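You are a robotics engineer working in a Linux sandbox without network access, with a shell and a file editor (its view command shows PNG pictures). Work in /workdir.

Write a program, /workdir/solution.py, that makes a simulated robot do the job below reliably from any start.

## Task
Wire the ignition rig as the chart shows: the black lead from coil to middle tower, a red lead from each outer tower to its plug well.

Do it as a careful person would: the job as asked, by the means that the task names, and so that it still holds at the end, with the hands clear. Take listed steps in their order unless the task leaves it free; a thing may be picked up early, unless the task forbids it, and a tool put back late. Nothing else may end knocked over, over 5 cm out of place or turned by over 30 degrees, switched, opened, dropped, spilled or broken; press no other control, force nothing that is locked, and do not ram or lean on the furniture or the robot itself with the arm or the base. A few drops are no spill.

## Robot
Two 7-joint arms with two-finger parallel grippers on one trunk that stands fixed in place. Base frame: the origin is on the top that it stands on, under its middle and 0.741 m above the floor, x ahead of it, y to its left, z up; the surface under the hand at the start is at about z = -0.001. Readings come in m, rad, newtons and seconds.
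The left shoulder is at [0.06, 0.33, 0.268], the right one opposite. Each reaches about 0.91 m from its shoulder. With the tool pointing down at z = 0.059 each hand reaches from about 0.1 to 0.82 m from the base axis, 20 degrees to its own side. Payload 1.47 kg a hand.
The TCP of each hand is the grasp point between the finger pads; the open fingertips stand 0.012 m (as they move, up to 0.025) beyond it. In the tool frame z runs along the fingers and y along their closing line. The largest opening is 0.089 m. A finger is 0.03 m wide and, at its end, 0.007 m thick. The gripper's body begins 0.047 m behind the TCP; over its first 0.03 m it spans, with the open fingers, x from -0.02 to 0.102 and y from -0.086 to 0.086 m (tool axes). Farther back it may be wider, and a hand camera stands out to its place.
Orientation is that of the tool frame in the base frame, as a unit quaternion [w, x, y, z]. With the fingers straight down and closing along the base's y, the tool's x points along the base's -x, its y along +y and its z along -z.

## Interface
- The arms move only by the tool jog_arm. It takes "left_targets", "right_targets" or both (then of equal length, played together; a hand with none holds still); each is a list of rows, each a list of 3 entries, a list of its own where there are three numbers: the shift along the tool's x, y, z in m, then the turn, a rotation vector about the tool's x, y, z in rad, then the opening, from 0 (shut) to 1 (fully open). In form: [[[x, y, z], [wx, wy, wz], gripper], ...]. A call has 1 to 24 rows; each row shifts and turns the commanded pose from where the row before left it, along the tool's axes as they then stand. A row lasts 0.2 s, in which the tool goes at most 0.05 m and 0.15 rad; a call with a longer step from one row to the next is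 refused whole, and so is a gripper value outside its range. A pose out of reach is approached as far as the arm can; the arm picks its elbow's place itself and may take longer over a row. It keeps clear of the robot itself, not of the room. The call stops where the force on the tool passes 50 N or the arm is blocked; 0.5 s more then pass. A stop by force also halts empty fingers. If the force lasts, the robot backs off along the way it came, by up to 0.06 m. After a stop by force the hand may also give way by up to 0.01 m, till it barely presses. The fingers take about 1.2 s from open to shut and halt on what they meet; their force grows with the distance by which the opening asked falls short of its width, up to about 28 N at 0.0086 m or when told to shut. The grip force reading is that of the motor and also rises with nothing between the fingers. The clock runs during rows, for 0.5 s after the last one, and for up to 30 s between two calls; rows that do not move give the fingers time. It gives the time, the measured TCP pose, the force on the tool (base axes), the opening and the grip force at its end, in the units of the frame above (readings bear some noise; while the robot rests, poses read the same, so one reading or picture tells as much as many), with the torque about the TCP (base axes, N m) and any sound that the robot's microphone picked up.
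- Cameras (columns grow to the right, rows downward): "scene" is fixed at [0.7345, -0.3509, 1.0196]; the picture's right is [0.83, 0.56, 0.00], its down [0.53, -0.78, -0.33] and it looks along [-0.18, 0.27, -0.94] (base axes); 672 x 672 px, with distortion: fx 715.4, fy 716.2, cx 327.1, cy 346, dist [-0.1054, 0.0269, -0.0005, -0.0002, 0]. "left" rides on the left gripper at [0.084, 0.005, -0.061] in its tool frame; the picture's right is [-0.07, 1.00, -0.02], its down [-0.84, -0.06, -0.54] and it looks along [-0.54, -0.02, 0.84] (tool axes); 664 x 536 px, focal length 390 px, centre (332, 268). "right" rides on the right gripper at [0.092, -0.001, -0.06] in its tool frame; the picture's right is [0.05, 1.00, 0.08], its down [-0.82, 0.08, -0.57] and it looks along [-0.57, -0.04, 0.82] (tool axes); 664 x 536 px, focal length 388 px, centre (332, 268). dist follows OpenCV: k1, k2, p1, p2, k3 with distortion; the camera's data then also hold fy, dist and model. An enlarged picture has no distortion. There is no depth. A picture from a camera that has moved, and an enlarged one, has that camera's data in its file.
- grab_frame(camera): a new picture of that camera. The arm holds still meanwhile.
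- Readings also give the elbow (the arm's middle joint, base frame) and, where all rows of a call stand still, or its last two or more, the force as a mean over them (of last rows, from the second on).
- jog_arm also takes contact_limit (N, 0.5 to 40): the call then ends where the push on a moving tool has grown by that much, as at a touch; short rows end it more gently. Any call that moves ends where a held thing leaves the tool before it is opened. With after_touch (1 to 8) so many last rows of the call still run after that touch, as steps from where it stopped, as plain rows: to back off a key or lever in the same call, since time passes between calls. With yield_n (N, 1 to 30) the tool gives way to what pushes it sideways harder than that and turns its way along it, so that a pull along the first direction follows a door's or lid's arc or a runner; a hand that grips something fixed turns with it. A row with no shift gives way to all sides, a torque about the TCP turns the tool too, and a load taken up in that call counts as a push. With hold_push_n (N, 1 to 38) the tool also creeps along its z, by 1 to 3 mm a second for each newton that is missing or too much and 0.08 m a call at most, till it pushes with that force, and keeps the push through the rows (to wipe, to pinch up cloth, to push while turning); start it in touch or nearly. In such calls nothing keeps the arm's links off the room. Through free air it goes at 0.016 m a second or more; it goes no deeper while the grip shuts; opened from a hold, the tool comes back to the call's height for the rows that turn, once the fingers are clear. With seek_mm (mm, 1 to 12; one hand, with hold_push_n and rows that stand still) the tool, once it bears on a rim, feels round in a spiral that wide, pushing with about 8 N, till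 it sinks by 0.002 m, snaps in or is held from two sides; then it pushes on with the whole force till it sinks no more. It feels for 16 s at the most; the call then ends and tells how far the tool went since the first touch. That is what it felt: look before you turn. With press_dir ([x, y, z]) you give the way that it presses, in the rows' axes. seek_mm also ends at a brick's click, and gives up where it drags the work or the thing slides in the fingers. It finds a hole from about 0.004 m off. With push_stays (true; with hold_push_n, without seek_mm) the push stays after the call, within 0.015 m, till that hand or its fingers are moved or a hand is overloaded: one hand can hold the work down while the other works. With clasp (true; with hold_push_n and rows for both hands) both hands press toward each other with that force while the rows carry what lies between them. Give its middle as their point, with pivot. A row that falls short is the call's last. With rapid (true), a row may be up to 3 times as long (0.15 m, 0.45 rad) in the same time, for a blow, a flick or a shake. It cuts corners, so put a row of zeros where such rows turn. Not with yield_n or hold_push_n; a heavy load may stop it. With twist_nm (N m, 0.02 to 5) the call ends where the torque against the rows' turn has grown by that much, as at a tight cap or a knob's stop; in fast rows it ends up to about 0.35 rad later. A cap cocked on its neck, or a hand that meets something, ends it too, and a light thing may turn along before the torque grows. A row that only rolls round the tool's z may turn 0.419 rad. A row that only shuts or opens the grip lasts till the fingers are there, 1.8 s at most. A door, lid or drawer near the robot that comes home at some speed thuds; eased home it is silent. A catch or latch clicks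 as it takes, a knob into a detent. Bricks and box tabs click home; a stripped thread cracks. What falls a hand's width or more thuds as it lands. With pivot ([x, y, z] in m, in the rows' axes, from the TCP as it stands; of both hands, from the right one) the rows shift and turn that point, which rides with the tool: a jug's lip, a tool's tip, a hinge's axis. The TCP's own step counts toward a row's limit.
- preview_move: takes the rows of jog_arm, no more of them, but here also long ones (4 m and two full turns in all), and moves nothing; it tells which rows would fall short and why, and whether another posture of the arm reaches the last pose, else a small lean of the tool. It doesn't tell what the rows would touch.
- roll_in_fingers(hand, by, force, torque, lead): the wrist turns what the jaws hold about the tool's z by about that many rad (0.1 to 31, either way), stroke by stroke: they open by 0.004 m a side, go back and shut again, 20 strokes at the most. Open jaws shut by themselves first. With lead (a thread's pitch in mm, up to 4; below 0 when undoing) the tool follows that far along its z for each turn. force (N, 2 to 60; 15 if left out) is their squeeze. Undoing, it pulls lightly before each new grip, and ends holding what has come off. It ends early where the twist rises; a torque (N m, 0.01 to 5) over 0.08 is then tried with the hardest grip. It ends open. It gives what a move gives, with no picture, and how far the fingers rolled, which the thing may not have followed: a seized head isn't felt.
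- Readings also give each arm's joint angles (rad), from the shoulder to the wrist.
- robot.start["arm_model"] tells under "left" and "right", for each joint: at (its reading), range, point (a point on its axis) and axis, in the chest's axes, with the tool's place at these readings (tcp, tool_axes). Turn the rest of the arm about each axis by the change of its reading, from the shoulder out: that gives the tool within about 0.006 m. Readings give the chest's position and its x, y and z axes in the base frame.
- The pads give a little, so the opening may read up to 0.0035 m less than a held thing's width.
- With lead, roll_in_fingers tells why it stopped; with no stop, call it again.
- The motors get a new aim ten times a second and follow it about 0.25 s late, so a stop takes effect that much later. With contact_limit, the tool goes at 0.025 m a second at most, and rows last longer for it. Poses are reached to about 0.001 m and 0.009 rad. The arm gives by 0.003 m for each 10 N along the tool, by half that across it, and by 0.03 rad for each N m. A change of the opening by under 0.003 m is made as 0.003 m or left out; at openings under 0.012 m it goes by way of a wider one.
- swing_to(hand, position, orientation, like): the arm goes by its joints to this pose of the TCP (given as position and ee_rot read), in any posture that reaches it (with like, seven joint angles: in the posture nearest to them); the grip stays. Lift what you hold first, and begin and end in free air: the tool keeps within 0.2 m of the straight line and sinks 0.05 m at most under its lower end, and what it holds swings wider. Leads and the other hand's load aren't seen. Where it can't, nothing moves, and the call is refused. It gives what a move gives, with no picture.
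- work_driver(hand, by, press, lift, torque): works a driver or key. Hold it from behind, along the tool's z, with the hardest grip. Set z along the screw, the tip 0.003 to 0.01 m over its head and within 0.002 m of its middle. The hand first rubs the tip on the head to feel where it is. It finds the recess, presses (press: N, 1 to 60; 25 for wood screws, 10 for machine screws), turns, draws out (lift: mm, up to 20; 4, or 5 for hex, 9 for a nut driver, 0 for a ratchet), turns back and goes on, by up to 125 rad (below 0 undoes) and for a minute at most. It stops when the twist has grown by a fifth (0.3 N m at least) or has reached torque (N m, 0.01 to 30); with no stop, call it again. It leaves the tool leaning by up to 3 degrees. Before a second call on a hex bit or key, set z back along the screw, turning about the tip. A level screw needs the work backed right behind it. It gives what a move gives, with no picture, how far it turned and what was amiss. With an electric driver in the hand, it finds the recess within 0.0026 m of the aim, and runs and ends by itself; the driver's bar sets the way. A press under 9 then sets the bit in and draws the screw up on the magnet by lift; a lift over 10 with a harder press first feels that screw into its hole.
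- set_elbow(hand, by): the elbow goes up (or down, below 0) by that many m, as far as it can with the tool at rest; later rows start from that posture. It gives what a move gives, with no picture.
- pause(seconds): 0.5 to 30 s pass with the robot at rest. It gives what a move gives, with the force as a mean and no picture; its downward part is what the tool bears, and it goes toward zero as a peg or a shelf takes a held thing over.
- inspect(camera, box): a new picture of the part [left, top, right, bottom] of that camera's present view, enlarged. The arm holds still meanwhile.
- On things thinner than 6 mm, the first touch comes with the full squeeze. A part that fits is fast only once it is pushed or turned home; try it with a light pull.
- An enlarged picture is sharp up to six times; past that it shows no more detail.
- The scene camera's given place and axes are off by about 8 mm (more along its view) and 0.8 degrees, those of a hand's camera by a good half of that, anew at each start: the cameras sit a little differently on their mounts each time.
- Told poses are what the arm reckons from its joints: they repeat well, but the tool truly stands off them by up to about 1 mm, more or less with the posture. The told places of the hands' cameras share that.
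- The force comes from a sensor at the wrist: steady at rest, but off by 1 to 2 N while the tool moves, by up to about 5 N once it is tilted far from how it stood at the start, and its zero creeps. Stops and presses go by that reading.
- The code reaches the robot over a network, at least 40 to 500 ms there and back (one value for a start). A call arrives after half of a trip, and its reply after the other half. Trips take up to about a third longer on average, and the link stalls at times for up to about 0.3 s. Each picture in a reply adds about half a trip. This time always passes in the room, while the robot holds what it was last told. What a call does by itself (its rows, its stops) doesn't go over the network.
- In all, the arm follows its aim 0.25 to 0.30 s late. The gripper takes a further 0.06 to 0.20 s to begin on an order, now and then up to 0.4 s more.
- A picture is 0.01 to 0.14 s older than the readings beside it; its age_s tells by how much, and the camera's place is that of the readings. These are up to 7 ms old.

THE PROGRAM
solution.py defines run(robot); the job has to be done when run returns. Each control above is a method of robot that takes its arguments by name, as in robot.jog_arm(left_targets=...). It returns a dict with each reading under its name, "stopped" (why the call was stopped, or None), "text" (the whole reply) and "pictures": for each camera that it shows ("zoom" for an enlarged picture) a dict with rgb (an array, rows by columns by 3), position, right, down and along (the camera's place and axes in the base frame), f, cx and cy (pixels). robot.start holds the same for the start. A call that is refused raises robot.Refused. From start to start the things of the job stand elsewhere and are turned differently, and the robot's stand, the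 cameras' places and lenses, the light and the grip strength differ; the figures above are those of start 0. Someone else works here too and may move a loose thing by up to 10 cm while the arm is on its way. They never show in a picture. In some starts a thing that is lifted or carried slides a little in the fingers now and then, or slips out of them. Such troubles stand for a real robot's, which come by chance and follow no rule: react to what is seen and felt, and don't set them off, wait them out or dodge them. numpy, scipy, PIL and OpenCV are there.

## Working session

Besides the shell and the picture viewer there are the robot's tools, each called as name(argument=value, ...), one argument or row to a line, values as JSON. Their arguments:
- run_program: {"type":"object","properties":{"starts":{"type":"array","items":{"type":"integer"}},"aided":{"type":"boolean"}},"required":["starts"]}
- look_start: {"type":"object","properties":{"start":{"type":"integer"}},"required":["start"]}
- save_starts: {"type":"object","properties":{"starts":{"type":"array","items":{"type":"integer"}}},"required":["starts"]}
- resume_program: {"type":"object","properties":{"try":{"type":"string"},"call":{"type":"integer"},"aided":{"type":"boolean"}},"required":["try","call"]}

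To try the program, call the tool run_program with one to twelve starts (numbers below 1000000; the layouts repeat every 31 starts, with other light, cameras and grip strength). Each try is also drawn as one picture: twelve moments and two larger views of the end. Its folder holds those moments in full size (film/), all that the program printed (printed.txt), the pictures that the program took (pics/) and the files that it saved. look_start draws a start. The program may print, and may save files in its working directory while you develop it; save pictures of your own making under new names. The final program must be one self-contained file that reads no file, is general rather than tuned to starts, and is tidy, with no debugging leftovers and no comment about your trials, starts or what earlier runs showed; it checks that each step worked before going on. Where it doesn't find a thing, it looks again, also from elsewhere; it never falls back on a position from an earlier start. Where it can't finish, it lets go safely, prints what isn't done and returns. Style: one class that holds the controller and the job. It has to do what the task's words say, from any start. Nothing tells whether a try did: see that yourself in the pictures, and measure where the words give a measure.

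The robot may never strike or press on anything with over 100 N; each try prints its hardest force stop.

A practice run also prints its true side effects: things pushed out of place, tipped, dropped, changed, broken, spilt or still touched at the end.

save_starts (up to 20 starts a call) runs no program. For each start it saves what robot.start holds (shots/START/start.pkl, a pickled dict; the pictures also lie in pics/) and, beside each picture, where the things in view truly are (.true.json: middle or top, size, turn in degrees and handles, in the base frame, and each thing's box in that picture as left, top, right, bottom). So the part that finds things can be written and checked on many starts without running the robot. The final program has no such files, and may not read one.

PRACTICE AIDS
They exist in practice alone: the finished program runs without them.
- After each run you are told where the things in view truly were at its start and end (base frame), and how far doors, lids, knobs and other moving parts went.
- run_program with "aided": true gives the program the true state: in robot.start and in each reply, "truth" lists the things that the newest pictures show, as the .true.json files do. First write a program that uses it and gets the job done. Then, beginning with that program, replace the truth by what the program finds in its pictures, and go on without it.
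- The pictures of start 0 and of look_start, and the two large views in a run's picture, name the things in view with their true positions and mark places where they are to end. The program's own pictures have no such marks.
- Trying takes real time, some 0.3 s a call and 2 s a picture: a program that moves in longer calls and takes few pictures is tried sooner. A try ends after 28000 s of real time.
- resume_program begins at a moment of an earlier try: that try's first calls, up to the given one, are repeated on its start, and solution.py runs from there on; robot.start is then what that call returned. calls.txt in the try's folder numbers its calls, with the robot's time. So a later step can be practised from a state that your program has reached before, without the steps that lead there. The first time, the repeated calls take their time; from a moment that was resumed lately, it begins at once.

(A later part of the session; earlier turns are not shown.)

View /workdir/view/c396.png

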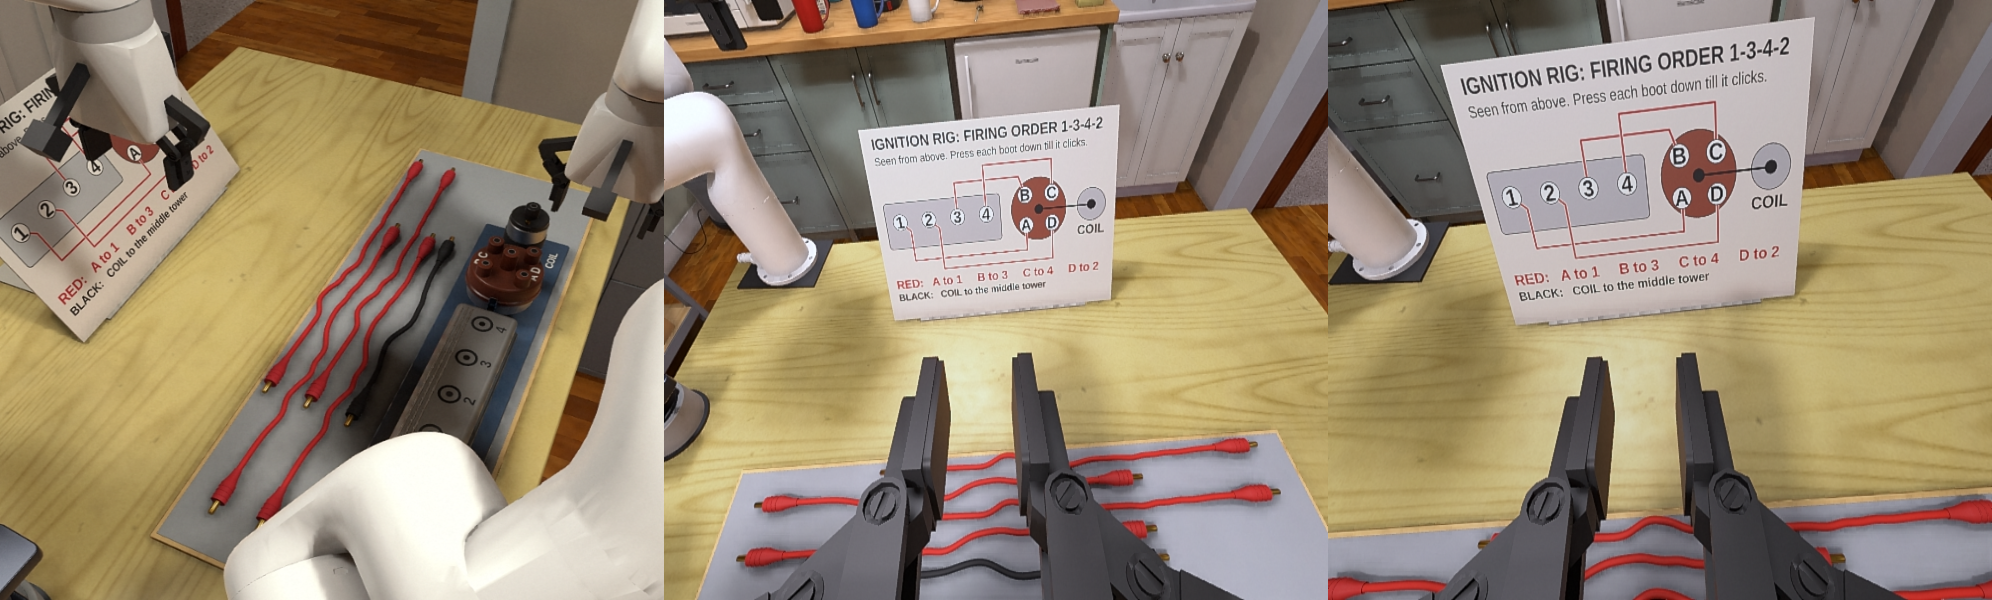

